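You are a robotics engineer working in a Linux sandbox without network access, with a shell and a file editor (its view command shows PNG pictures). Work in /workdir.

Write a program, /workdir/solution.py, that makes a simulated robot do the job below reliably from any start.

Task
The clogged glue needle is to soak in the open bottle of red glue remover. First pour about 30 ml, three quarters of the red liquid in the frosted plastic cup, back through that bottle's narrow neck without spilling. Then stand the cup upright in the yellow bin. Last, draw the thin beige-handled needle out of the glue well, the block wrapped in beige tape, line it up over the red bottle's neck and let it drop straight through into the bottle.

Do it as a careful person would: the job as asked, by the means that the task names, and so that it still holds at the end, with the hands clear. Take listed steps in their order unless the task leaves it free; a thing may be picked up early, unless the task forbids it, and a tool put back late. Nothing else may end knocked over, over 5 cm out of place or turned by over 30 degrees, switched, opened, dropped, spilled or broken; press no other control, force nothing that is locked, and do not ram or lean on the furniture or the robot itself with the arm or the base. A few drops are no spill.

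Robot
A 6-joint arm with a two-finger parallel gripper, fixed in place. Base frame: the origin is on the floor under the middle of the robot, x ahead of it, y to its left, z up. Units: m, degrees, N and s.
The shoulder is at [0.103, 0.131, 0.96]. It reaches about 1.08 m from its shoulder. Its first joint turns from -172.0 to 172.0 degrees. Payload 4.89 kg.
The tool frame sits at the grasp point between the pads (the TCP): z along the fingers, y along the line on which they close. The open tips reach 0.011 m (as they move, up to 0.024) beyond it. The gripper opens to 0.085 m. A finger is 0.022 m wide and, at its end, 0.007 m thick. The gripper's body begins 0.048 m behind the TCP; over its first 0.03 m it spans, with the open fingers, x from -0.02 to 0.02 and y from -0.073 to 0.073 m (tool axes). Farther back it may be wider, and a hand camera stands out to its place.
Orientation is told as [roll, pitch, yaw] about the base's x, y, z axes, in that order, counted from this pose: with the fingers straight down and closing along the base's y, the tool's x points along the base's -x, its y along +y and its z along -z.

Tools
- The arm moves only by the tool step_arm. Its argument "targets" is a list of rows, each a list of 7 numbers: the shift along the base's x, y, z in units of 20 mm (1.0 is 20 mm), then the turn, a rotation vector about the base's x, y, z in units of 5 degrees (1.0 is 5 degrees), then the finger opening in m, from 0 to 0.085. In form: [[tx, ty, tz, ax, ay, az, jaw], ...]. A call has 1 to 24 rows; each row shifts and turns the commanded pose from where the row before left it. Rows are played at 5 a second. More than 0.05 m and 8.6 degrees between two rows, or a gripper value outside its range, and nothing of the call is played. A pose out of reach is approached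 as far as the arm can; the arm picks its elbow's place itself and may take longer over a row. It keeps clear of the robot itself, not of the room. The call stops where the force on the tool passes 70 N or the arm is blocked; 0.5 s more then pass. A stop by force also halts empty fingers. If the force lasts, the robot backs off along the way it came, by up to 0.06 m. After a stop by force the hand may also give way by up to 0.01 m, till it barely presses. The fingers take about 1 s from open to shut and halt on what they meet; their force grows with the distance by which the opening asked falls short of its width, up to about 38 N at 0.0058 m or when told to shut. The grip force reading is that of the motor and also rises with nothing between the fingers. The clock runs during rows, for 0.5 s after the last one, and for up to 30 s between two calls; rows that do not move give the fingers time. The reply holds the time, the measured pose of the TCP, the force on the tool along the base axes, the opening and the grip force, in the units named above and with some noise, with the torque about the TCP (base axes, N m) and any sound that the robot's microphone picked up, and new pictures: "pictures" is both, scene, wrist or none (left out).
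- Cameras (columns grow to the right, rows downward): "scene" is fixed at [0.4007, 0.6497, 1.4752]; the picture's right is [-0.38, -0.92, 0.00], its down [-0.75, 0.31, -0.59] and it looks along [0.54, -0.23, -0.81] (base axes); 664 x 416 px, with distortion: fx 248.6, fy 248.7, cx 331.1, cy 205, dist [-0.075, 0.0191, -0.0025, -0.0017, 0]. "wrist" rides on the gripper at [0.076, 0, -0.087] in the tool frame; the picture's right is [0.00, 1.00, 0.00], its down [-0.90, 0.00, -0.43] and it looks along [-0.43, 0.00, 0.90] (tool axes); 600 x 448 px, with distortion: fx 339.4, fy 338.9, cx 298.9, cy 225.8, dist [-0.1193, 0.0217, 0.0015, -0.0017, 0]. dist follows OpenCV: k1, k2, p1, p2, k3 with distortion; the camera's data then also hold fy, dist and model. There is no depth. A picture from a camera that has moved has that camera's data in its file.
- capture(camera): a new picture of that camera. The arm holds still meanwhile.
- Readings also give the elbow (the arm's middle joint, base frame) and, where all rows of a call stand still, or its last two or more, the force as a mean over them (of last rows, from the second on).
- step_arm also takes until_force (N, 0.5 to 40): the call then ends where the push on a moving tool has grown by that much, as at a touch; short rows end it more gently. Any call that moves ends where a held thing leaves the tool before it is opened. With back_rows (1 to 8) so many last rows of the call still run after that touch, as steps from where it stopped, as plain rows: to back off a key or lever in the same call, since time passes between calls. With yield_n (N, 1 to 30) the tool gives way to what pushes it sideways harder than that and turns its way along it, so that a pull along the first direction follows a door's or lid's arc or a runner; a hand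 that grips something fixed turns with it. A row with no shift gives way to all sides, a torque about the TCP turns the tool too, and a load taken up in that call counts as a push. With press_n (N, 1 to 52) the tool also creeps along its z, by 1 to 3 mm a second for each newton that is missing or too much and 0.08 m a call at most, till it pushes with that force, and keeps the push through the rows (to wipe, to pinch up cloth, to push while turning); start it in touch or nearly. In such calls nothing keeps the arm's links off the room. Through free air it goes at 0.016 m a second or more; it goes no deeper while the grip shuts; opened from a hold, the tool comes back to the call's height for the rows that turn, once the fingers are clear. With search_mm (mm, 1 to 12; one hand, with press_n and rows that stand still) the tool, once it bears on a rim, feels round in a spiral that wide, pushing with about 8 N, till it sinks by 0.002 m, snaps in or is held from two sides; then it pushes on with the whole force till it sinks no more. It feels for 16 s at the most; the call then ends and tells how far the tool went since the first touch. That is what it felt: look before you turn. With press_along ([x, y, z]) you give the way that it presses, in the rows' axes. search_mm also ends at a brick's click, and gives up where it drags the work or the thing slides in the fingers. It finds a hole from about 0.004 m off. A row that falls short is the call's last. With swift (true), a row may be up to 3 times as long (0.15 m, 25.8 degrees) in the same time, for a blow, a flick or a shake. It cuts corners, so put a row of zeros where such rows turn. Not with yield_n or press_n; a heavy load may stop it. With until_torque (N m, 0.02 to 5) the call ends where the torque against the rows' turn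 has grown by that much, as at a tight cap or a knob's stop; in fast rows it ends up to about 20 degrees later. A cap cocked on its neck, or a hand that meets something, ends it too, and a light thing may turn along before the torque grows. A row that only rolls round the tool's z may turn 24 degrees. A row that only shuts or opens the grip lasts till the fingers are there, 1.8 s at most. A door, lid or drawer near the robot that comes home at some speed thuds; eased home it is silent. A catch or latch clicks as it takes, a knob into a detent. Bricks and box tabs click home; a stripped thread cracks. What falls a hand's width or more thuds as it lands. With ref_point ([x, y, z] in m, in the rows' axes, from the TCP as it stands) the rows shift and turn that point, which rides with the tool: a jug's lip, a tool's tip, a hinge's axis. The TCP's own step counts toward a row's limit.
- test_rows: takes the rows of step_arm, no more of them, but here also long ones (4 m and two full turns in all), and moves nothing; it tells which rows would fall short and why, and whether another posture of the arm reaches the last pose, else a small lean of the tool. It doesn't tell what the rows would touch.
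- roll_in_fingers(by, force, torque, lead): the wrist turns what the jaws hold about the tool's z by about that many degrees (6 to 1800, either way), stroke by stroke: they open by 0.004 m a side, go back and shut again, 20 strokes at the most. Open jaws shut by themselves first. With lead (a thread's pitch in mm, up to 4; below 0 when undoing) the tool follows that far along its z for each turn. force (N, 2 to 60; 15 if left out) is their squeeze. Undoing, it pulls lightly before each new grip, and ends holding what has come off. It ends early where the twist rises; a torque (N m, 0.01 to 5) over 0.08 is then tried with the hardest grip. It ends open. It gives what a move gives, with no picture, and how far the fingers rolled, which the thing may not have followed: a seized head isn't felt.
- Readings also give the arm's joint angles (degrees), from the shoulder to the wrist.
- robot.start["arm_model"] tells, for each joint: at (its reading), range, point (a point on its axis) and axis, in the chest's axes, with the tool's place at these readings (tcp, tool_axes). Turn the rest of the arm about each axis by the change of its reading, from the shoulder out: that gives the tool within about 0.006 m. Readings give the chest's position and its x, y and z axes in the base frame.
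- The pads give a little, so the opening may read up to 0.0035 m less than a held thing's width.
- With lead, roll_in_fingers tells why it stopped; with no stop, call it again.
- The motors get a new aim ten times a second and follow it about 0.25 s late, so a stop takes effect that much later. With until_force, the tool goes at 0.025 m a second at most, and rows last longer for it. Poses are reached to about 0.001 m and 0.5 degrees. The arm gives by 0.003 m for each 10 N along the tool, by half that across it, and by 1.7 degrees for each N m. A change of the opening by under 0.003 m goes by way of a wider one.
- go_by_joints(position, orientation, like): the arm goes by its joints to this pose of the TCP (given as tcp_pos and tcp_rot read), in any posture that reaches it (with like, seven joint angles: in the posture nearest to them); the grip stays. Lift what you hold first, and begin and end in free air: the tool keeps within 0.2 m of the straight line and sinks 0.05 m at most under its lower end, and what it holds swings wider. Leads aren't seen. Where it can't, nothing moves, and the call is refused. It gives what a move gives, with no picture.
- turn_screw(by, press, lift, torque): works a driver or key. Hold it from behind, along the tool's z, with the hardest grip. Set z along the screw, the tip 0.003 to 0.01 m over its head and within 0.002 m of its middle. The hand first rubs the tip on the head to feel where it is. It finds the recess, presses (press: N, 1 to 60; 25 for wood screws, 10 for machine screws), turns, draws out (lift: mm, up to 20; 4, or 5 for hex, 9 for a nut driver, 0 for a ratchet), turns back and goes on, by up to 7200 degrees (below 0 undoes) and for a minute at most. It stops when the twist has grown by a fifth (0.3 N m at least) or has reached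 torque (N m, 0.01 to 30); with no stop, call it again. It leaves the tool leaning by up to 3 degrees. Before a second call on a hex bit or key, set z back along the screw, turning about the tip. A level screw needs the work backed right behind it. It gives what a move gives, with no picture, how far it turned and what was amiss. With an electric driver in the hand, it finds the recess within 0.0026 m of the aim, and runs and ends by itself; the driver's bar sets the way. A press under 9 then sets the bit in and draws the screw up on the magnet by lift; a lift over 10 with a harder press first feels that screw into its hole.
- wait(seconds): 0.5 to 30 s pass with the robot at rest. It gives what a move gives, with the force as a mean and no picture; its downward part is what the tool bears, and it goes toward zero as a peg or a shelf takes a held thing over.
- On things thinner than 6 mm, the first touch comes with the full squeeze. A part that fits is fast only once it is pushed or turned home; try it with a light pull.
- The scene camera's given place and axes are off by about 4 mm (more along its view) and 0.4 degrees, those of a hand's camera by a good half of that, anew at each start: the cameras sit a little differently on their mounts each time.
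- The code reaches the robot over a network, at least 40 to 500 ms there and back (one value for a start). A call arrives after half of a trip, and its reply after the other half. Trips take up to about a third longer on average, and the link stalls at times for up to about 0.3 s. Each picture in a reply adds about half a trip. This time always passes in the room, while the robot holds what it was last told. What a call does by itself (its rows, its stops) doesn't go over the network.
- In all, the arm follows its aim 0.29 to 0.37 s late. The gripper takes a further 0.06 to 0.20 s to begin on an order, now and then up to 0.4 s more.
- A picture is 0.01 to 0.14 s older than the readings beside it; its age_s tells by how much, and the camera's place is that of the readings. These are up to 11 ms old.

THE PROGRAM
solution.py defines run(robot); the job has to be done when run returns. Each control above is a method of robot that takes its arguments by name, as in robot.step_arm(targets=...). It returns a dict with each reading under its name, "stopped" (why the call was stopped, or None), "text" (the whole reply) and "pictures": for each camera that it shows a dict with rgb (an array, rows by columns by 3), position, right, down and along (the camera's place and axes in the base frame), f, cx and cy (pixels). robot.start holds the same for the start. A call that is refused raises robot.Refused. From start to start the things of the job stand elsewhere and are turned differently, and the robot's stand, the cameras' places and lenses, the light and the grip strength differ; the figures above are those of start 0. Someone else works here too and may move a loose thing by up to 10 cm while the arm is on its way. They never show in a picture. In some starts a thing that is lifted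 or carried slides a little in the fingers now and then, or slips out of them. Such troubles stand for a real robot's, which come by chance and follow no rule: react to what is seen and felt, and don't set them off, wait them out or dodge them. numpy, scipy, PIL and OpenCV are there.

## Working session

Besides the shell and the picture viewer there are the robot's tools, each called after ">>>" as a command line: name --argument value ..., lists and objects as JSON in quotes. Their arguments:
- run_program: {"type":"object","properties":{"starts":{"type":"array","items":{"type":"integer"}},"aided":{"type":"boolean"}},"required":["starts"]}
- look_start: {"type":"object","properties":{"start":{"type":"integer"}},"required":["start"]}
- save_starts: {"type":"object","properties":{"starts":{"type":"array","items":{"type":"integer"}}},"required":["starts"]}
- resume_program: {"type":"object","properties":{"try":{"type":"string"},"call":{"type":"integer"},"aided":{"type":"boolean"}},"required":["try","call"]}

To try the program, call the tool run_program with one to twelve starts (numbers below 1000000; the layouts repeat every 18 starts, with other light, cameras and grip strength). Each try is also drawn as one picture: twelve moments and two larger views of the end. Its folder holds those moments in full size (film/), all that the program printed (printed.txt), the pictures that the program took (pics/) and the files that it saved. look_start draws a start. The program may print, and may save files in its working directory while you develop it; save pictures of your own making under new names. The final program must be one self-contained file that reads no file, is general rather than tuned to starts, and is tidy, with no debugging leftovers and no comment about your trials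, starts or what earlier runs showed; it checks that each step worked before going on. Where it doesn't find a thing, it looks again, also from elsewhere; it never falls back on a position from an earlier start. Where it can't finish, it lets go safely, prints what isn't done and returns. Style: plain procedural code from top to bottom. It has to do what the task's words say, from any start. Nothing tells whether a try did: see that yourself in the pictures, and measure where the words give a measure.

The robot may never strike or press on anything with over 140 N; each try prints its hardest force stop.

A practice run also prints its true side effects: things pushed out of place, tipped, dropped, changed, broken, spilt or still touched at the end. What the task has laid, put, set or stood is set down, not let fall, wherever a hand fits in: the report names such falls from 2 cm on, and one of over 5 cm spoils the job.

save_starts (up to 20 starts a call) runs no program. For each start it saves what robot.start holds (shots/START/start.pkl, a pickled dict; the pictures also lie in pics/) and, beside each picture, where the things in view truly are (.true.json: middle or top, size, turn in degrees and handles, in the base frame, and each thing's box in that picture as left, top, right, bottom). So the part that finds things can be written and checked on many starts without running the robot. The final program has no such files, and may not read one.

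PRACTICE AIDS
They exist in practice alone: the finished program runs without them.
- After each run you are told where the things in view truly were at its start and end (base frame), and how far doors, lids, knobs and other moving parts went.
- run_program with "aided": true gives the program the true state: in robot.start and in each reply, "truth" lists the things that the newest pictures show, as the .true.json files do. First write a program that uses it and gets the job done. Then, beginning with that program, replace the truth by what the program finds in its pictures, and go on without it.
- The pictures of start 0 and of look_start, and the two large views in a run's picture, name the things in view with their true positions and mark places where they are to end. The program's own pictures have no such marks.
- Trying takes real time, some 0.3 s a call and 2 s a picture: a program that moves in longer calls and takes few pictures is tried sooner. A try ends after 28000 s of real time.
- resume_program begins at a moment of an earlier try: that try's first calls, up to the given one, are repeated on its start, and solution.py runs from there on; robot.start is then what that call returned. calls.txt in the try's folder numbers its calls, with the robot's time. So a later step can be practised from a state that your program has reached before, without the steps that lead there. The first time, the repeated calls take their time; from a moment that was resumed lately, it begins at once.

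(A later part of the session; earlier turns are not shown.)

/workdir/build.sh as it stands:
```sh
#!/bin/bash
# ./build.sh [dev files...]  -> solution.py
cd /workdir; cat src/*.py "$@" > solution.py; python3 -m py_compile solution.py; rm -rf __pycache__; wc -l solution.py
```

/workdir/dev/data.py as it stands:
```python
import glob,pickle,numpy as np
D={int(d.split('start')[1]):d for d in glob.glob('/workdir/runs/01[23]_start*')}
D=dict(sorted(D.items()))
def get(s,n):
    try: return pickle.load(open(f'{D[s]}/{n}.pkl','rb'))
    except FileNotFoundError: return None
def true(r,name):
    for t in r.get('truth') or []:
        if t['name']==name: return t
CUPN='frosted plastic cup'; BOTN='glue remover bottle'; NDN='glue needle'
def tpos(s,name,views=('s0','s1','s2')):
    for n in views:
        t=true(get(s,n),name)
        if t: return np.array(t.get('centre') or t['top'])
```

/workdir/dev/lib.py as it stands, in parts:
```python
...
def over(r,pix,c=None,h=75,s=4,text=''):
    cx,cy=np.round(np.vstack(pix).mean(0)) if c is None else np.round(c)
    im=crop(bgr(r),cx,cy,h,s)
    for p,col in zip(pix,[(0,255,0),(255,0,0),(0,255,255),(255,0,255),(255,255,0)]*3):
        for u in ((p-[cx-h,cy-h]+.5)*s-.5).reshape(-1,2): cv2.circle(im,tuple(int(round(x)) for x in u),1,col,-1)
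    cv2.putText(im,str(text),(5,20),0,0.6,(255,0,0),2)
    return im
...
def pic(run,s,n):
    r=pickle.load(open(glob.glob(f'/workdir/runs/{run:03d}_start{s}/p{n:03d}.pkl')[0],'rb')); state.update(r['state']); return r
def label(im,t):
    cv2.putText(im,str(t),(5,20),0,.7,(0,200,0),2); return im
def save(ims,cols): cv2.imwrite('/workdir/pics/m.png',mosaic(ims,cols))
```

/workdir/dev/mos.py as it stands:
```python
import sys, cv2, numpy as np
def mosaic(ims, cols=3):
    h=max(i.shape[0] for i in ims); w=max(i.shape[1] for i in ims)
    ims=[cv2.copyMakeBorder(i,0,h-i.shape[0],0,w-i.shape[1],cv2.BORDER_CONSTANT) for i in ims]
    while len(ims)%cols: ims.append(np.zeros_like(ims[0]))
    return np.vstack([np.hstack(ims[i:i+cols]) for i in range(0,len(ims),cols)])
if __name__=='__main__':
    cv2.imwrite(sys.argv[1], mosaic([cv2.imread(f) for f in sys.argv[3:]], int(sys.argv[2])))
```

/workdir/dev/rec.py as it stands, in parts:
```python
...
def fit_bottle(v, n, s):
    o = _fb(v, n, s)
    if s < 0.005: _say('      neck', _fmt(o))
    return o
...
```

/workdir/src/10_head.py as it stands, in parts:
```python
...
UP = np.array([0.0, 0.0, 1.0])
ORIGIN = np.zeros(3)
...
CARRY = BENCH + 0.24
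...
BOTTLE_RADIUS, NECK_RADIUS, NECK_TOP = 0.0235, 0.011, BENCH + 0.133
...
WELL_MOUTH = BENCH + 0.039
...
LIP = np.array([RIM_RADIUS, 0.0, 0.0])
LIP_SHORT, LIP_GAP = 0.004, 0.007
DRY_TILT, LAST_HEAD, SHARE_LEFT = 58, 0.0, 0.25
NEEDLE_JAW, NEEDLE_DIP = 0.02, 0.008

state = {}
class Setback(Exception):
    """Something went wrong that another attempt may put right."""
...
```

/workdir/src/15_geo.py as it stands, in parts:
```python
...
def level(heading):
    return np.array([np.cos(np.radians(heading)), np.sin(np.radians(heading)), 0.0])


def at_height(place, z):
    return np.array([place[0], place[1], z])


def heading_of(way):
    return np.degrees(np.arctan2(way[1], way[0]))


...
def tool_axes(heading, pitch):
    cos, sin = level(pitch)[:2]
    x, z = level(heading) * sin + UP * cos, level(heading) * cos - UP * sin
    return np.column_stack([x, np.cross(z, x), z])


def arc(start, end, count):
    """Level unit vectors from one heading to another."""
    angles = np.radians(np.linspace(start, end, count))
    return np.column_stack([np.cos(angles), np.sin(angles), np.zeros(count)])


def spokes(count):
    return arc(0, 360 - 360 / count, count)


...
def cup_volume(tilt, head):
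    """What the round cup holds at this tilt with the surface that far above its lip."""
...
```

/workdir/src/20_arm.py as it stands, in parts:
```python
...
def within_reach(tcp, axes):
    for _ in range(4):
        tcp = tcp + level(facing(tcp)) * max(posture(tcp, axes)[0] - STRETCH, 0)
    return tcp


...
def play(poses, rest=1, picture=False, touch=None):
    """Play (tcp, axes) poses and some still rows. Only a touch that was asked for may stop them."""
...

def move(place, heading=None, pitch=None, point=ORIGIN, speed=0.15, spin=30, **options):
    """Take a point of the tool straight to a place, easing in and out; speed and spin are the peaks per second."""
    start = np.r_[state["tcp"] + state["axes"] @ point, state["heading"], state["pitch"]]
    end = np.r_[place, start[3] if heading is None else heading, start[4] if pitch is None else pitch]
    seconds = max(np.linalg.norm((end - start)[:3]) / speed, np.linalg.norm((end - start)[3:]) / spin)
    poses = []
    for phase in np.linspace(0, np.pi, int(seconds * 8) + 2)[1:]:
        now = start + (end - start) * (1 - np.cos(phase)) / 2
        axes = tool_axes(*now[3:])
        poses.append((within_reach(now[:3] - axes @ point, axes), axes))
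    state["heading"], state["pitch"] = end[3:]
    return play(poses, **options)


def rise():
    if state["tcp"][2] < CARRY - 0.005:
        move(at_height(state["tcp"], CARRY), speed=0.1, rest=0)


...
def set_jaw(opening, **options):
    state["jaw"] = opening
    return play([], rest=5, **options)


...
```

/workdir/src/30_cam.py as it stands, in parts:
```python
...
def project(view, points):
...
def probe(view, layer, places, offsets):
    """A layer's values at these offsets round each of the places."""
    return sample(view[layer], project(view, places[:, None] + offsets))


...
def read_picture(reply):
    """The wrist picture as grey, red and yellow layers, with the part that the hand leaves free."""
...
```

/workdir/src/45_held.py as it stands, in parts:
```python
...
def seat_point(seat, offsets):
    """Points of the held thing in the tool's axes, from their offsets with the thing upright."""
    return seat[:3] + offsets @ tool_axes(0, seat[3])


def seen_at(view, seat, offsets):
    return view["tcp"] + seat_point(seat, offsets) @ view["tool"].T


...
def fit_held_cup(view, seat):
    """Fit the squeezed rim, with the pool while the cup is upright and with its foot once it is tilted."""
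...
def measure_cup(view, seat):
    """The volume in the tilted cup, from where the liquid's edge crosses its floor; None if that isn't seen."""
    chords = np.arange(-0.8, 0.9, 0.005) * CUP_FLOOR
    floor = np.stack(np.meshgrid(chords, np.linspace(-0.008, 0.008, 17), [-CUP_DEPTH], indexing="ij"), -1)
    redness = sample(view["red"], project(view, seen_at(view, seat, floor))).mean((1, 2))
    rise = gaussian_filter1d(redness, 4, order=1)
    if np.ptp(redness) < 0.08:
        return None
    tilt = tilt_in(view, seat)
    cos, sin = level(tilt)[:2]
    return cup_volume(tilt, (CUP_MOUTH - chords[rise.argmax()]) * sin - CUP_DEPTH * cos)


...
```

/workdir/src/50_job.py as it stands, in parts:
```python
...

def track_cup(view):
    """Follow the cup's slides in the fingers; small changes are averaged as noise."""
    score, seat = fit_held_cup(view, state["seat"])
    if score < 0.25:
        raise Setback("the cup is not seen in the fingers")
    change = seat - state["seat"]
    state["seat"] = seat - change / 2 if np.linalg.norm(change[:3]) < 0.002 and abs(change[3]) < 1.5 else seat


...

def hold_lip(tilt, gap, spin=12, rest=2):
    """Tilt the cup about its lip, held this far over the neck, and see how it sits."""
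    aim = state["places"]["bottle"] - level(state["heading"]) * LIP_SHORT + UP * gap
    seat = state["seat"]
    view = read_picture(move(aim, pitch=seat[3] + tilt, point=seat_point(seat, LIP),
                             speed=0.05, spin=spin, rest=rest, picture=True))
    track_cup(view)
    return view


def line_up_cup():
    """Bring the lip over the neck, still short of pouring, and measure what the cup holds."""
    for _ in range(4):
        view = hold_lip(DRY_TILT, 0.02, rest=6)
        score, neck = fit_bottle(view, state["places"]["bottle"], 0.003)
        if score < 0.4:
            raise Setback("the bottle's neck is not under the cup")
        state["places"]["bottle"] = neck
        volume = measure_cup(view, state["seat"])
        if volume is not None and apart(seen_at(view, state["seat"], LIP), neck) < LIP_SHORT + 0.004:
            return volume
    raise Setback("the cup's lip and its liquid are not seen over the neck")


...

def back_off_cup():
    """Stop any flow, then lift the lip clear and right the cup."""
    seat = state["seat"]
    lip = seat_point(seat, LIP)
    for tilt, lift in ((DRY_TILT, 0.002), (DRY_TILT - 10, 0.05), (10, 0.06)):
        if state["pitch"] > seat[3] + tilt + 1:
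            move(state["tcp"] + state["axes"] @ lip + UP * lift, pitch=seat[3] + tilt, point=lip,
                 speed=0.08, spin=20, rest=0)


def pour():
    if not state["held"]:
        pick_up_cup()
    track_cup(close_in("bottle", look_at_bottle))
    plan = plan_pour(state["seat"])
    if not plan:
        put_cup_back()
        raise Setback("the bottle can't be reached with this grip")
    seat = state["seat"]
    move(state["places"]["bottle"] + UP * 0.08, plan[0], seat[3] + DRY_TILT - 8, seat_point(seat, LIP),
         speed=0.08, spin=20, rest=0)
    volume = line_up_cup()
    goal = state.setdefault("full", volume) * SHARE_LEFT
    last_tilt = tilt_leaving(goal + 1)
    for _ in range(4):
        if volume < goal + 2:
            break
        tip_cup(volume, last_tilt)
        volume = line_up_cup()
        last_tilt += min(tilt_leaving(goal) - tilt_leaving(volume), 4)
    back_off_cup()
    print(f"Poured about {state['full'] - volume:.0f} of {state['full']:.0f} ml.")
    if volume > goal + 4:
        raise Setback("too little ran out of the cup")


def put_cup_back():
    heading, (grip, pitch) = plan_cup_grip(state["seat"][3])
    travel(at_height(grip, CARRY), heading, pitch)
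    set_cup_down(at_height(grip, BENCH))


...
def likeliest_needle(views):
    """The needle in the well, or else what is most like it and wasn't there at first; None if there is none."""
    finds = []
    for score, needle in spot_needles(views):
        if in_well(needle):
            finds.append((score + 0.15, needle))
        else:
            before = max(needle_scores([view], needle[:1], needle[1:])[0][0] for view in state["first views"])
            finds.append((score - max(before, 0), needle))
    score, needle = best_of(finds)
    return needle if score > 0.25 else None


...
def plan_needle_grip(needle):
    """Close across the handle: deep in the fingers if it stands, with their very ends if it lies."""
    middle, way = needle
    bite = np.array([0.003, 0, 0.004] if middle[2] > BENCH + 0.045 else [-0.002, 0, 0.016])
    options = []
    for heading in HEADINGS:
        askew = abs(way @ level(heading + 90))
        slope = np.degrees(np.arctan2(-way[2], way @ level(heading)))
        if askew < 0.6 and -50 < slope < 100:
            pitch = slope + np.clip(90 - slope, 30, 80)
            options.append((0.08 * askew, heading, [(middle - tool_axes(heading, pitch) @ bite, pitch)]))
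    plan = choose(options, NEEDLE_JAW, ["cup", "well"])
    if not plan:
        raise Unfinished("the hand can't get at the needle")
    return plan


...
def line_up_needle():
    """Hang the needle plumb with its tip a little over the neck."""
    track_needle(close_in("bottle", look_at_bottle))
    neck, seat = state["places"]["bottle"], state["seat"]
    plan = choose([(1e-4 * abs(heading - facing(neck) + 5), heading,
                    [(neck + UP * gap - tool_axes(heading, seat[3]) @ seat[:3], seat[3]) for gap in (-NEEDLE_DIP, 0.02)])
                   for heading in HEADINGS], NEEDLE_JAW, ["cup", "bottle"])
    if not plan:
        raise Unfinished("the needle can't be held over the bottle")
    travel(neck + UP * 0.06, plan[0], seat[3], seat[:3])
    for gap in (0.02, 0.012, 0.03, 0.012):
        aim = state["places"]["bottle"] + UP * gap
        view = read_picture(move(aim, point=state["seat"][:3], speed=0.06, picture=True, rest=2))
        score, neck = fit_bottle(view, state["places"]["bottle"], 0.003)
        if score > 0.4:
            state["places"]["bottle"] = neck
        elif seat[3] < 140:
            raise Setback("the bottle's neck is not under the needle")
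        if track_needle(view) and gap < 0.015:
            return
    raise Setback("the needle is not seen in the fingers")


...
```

```bash
cd /workdir && cat >> dev/lib.py <<'E'
def level_of(r,guess):
    v=read_picture(r); q,neck=fit_bottle(v,state['places']['bottle'],0.003)
    neck=v['place']+(neck-v['place'])*(NECK_TOP-v['place'][2])/(neck-v['place'])[2]
    away=heading_of(neck-v['place']); zs=np.arange(0.815,0.862,0.0001); out=[]
    for a,lay,sg in ((away,'red',-1),(away+180,'grey',1)):
        prof=probe(v,lay,np.array([at_height(neck,z) for z in zs]),0.0228*arc(a-60,a+60,60))
        d=np.median(sg*gaussian_filter1d(prof,6,axis=0,order=1),1); d[np.abs(zs-guess)>0.006]=-1; out.append(zs[d.argmax()])
    return v,neck,np.array(out)
E
cat > dev/t_p.py <<'E'
from lib import *
ims=[]
S=(17,9,5,2,3,4)
L={}
for n,g in ((9,.825),(26,.842),(36,.85)):
    for s in S:
        r=pic(16,s,n); v,neck,z=level_of(r,g); L.setdefault(s,[]).append(z)
        im=over(r,[project(v,at_height(neck,z[1])+0.0228*spokes(24))],c=(300,130),h=120,s=2)[::-1,::-1][:,90:390]
        ims.append(label(np.ascontiguousarray(im),f'{s} {n}'))
for s in S:
    z=np.array(L[s]); print(s,z[0],(z[1]-z[0])*1000,(z[2]-z[0])*1000,(z[1]-z[0])/(z[2]-z[0]))
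save(ims,6)
E
python3 dev/t_p.py
```

```text
17 [0.8294 0.8299] [15.9 18. ] [20.7 21. ] [0.7681 0.8571]
9 [0.8292 0.8294] [17.1 18.6] [22.7 16.3] [0.7533 1.1411]
5 [0.8286 0.8298] [16.9 18.2] [23.2 20.8] [0.7284 0.875 ]
2 [0.8291 0.8289] [16.1 18.7] [23.  22.3] [0.7    0.8386]
3 [0.8295 0.8305] [16. 17.] [22.3 20.1] [0.7175 0.8458]
4 [0.829  0.8296] [16.7 18.1] [21.9 20.4] [0.7626 0.8873]
```

View /workdir/pics/m.png

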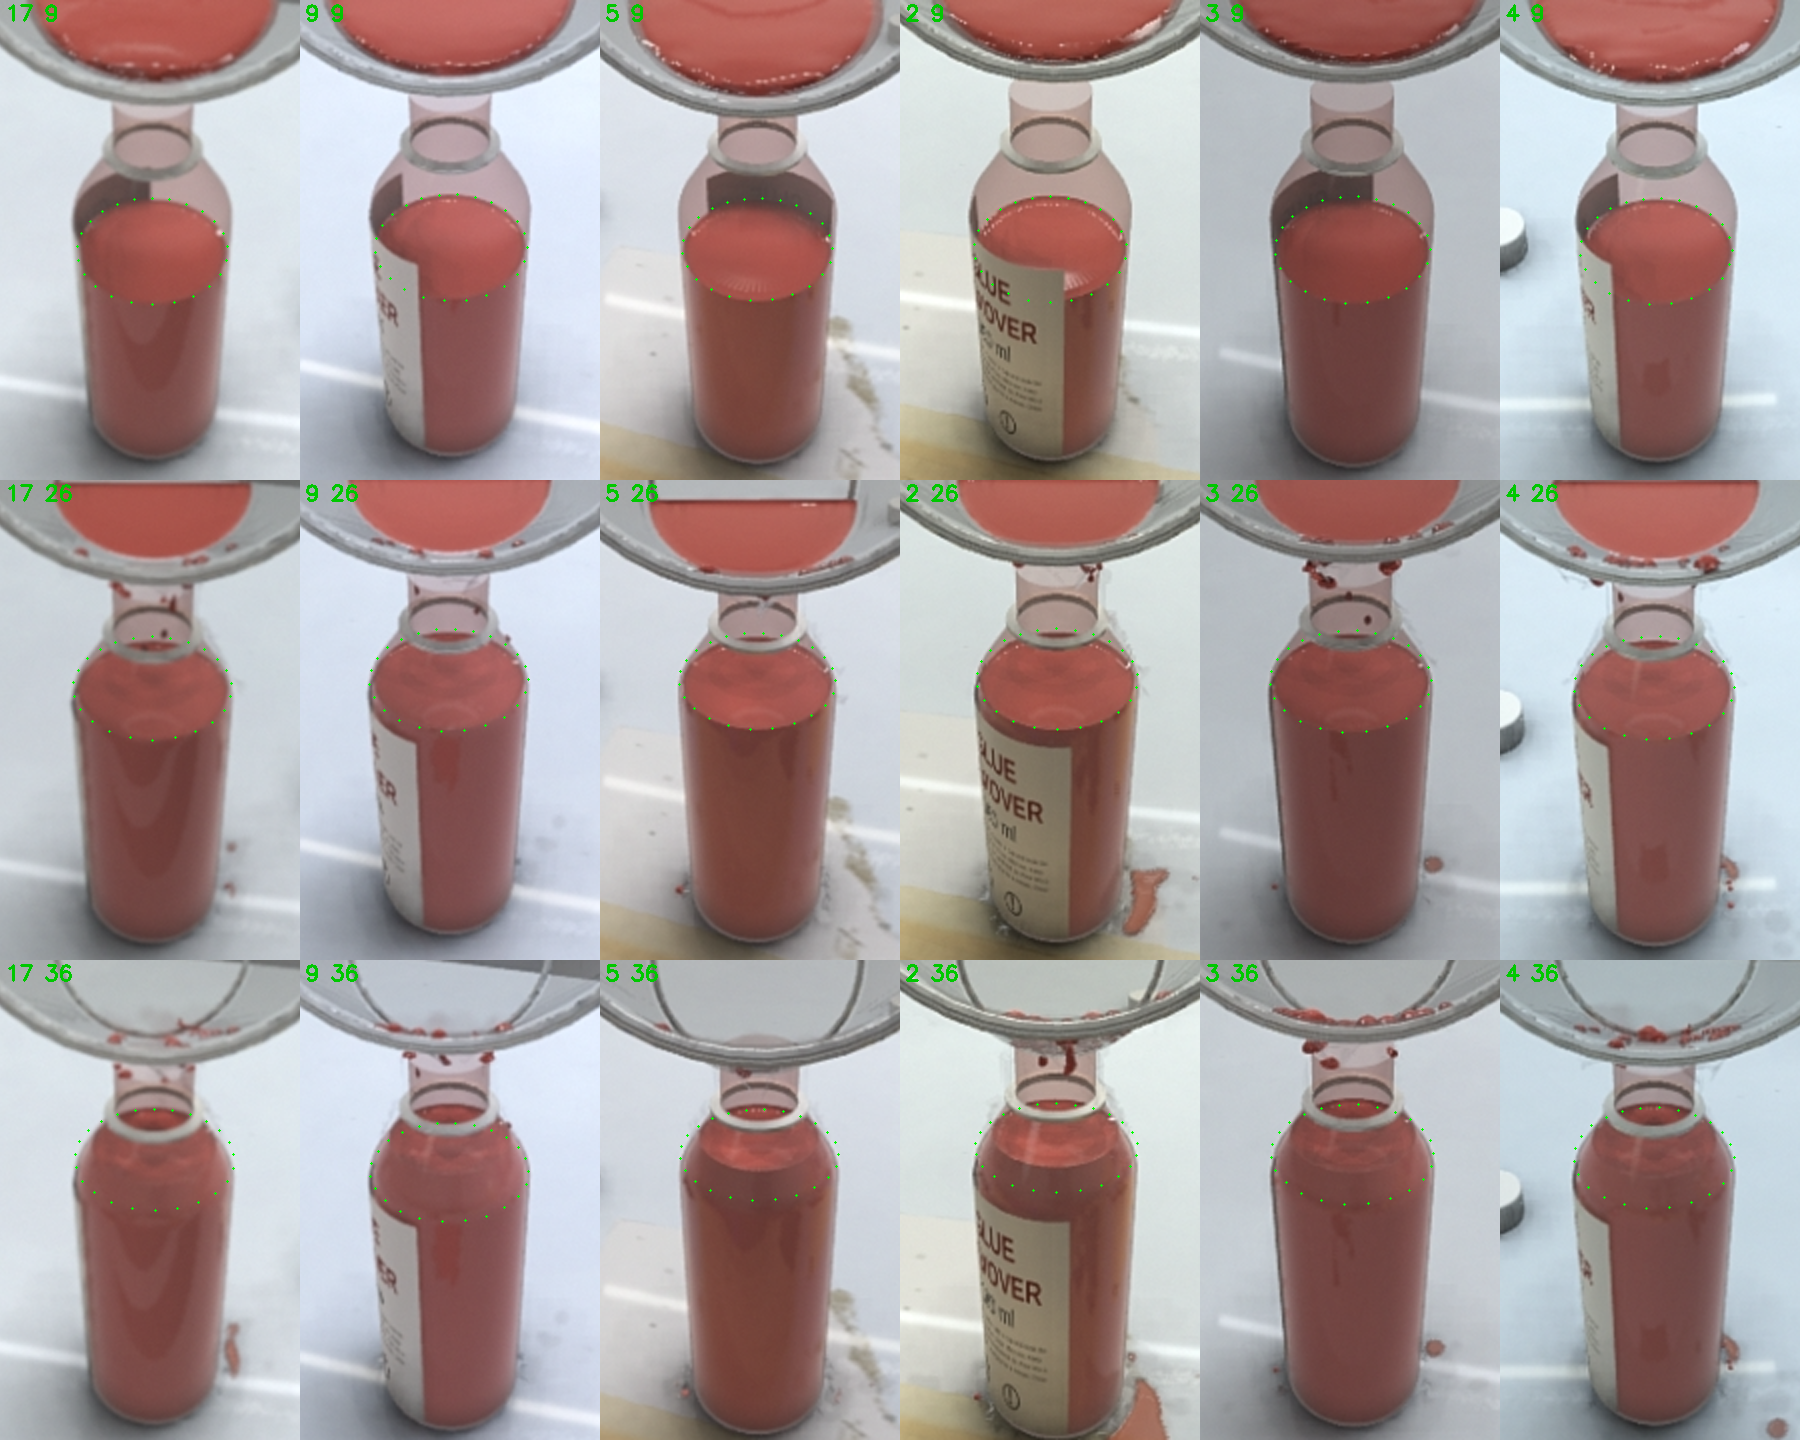

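```bash
cd /workdir && cat > dev/t_p.py <<'E'
from lib import *
ims=[]
for s in (17,9,5,2,3,4):
    for n in (15,16,17,18,19,20):
        r=pic(16,s,n); v=read_picture(r); q,seat=fit_held_cup(v,state['seat']); lip=project(v,seen_at(v,seat,LIP)); 
        q2,nk=fit_bottle(v,state['places']['bottle'],0.003); d=(nk-state['places']['bottle'])*1000
        im=over(r,[lip[None],project(v,state['places']['bottle']+0.011*spokes(12))],c=lip-[0,15],h=60,s=2.5)[::-1,::-1][20:280]
        ims.append(label(np.ascontiguousarray(im),f"{s} {q2:.2f} {d@level(state['heading']):.1f} {d@level(state['heading']+90):.1f} {d[2]:.1f}"))
    r=pic(16,s,26); v=read_picture(r); print(s,measure_cup(v,fit_held_cup(v,state['seat'])[1]))
save(ims,6)
E
python3 dev/t_p.py
```

```text
17 10.812001136447623
9 11.890149280700049
5 12.8101937439121
2 12.869835494622796
3 13.542104479909515
4 12.734436660850537
```

View /workdir/pics/m.png

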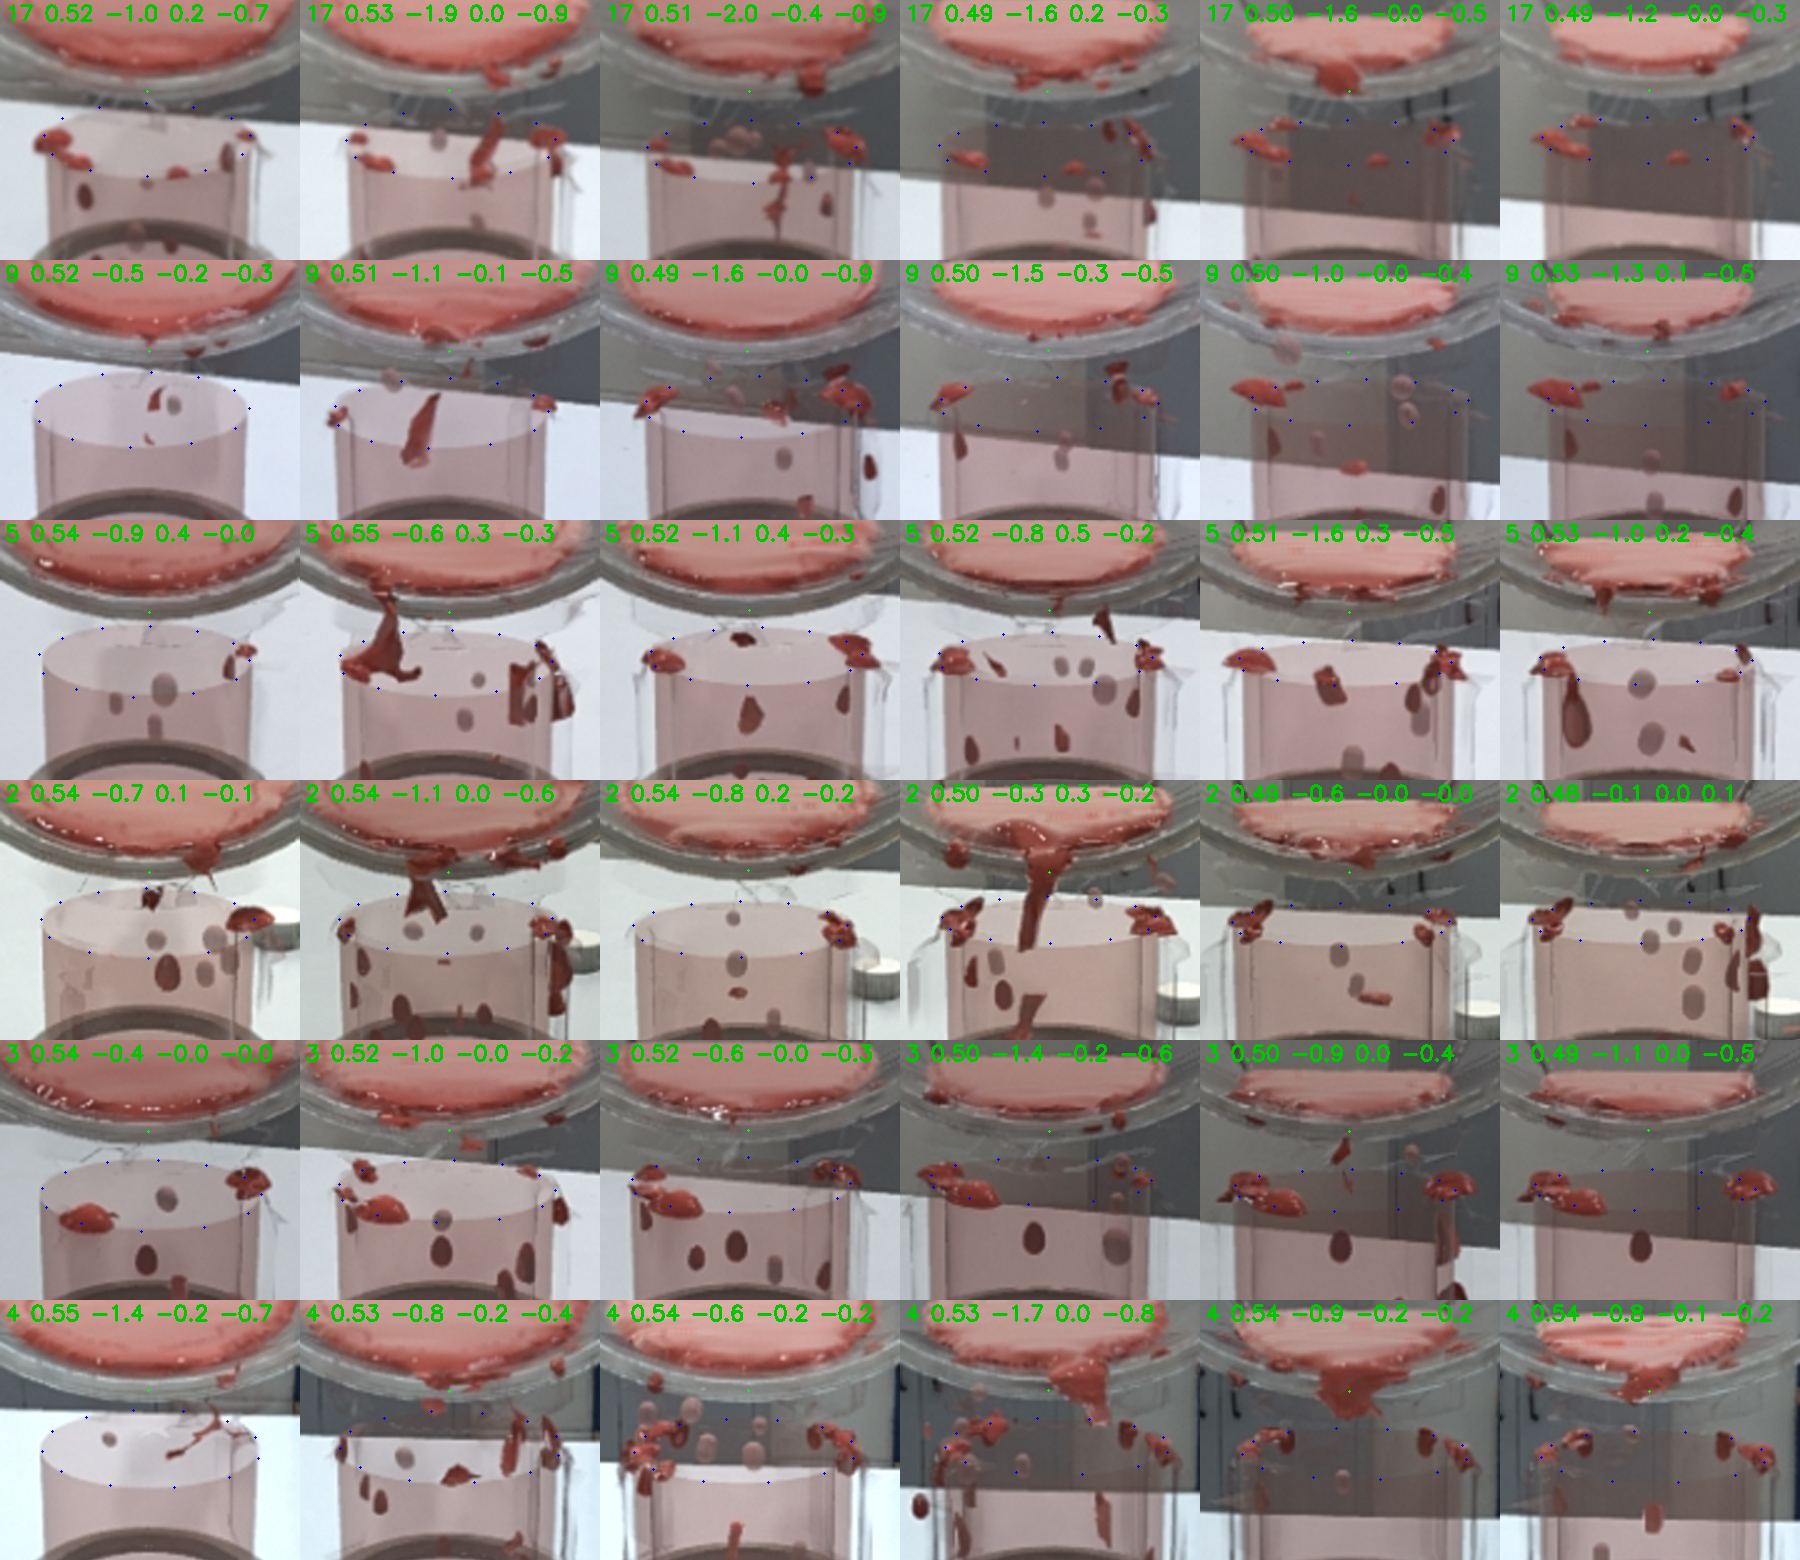

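```bash
cd /workdir && python3 - <<'E'
p='src/50_job.py'; s=open(p).read()
a=s.index('def hold_lip'); b=s.index('def back_off_cup')
s=s[:a]+'''def track_neck(view):
    score, neck = fit_bottle(view, state["places"]["bottle"], 0.003)
    if score < 0.36:
        raise Setback("the bottle's neck is not where it was")
    state["places"]["bottle"] = blend(state["places"]["bottle"], neck, 0.003)


def hold_lip(tilt, gap, spin=12, rest=2, **options):
    """Tilt the cup about its lip, held this far over the neck; then see where both are."""
    aim = state["places"]["bottle"] - level(state["heading"]) * LIP_SHORT + UP * gap
    seat = state["seat"]
    view = read_picture(move(aim, pitch=seat[3] + tilt, point=seat_point(seat, LIP),
                             speed=0.05, spin=spin, rest=rest, picture=True, **options))
    track_cup(view)
    track_neck(view)
    return view


def tilt_leaving(volume):
    return brentq(lambda tilt: cup_volume(tilt, LIP_HEAD) - volume, 20, 89)


def gauge(views):
    volumes = [volume for volume in (measure_cup(view, state["seat"]) for view in views) if volume]
    if not volumes:
        raise Setback("the liquid in the cup is not seen")
    return np.median(volumes)


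def tip_cup(first_tilt, last_tilt):
    """Tilt slowly, so that the stream stays narrow, then back; gives what is left in the cup."""
    hold_lip(first_tilt - 3, LIP_GAP + 0.002, spin=6)
    hold_lip(first_tilt, LIP_GAP + 0.001, spin=3)
    for tilt in np.linspace(first_tilt, last_tilt, int((last_tilt - first_tilt) / 1.2) + 2)[1:]:
        hold_lip(tilt, LIP_GAP, spin=POUR_RATE, rest=0, steady=True)
    hold_lip(last_tilt, LIP_GAP, rest=4)
    return gauge([hold_lip(DRY_TILT + 11, LIP_GAP + 0.002, rest=3), hold_lip(DRY_TILT + 5, 0.01), hold_lip(DRY_TILT, 0.015)])


'''+s[b:]
a=s.index('    volume = line_up_cup()\n    goal'); b=s.index('def put_cup_back')
s=s[:a]+'''    volume = gauge([hold_lip(DRY_TILT, 0.02), hold_lip(DRY_TILT, 0.012)])
    last_tilt = tilt_leaving(VOLUME_LEFT)
    for _ in range(4):
        if volume < VOLUME_LEFT + 2.5:
            break
        volume = tip_cup(min(tilt_leaving(volume * 1.25), last_tilt - 2), last_tilt)
        last_tilt += min(0.8 * (tilt_leaving(VOLUME_LEFT) - tilt_leaving(volume)), 2)
    back_off_cup()
    print(f"About {volume:.0f} ml are left in the cup; {VOLUME_LEFT:.0f} should be.")
    if volume > VOLUME_LEFT + 4:
        raise Setback("too little ran out of the cup")


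'''+s[b:]
s=s.replace('''    """Follow the cup's slides in the fingers; small changes are averaged as noise."""
''','').replace('''    change = seat - state["seat"]
    state["seat"] = seat - change / 2 if np.linalg.norm(change[:3]) < 0.002 and abs(change[3]) < 1.5 else seat
''','''    state["seat"] = blend(state["seat"], seat, [0.002, 0.002, 0.002, 1.8])
''').replace('def track_cup','''def blend(old, new, noise):
    """Take a real change at once, and average one that may be noise."""
    return new if np.any(np.abs(new - old) > noise) else old + 0.4 * (new - old)


def track_cup''')
s=s.replace('NEEDLE_JAW, ["cup", "well"]','NEEDLE_JAW, ["well"]').replace('NEEDLE_JAW, ["cup", "bottle"]','NEEDLE_JAW, ["bottle"]')
s=s.replace('''        score, neck = fit_bottle(view, state["places"]["bottle"], 0.003)
        if score > 0.4:
            state["places"]["bottle"] = neck
        elif seat[3] < 140:
            raise Setback("the bottle's neck is not under the needle")
''','''        if view["place"][2] > NECK_TOP + 0.015:
            track_neck(view)
''')
s=s.replace('''        else:
            before = max(''','''        elif needle[0, 2] < WELL_MOUTH and abs(needle[1, 2]) < 0.8:
            before = max(''')
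open(p,'w').write(s)
p='src/20_arm.py'; s=open(p).read()
a=s.index('def move('); b=s.index('def rise')
s=s[:a]+'''def move(place, heading=None, pitch=None, point=ORIGIN, speed=0.15, spin=30, steady=False, **options):
    """Take a point of the tool straight to a place; speed and spin are the most in a second.

    The move eases in and out. A steady one gets the point there first and turns at an even rate.
    """
    start = np.r_[state["tcp"] + state["axes"] @ point, state["heading"], state["pitch"]]
    end = np.r_[place, start[3] if heading is None else heading, start[4] if pitch is None else pitch]
    shifting, turning = np.linalg.norm((end - start)[:3]) / speed, np.linalg.norm((end - start)[3:]) / spin
    count = int(max(shifting, turning) * (5 if steady else 8)) + 1
    poses = []
    for row in range(1, count + 1):
        share = (1 - np.cos(np.pi * row / count)) / 2
        if steady:
            share = np.repeat([min(row / (int(shifting * 5) + 1), 1), row / count], [3, 2])
        now = start + (end - start) * share
        axes = tool_axes(*now[3:])
        poses.append((within_reach(now[:3] - axes @ point, axes), axes))
    state["heading"], state["pitch"] = end[3:]
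    return play(poses, **options)


'''+s[b:]
open(p,'w').write(s)
p='src/10_head.py'; s=open(p).read()
s=s.replace('''LIP_SHORT, LIP_GAP = 0.004, 0.007
DRY_TILT, LAST_HEAD, SHARE_LEFT = 58, 0.0, 0.25
''','''LIP_SHORT, LIP_GAP, LIP_HEAD = 0.004, 0.005, 0.0008
DRY_TILT, POUR_RATE = 58, 0.6
VOLUME_LEFT = 30 / 0.75 - 30
''')
open(p,'w').write(s)
p='src/45_held.py'; s=open(p).read()
s=s.replace('''    rise = gaussian_filter1d(redness, 4, order=1)
''','''    rise = gaussian_filter1d(redness, 4, order=1)
''')
open(p,'w').write(s)
E
cat > dev/x2.py <<'E'
import os
_s = int(os.getcwd().split('start')[-1])
def pour(): pass
def bin_the_cup(): pass
_pn = pick_up_needle
_first = [True]
def pick_up_needle():
    global rise
    if not _first[0]: return _pn()
    _first[0] = False
    _r = rise
    def rise():
        if not state['held']: _r()
    try: _pn()
    finally: rise = _r
    g = np.random.default_rng(_s); k = _s % 6
    if k == 0: move(state['tcp'] - UP * 0.015)
    if k == 1: pass
    if k == 2: move(state['tcp'] + UP * 0.04)
    if k == 3: rise()
    if k >= 4:
        rise(); b = state['places']['bottle']; move(at_height(state['tcp'] + (b - state['tcp']) * (0.4 if k == 4 else 0.75), CARRY), state['heading'] + g.uniform(-20, 20), 115)
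    state['held'] = None; set_jaw(0.012); state['held'] = 'needle'; set_jaw(0.0)
E
./build.sh dev/rec.py dev/x2.py
```

```text
1166 solution.py
```

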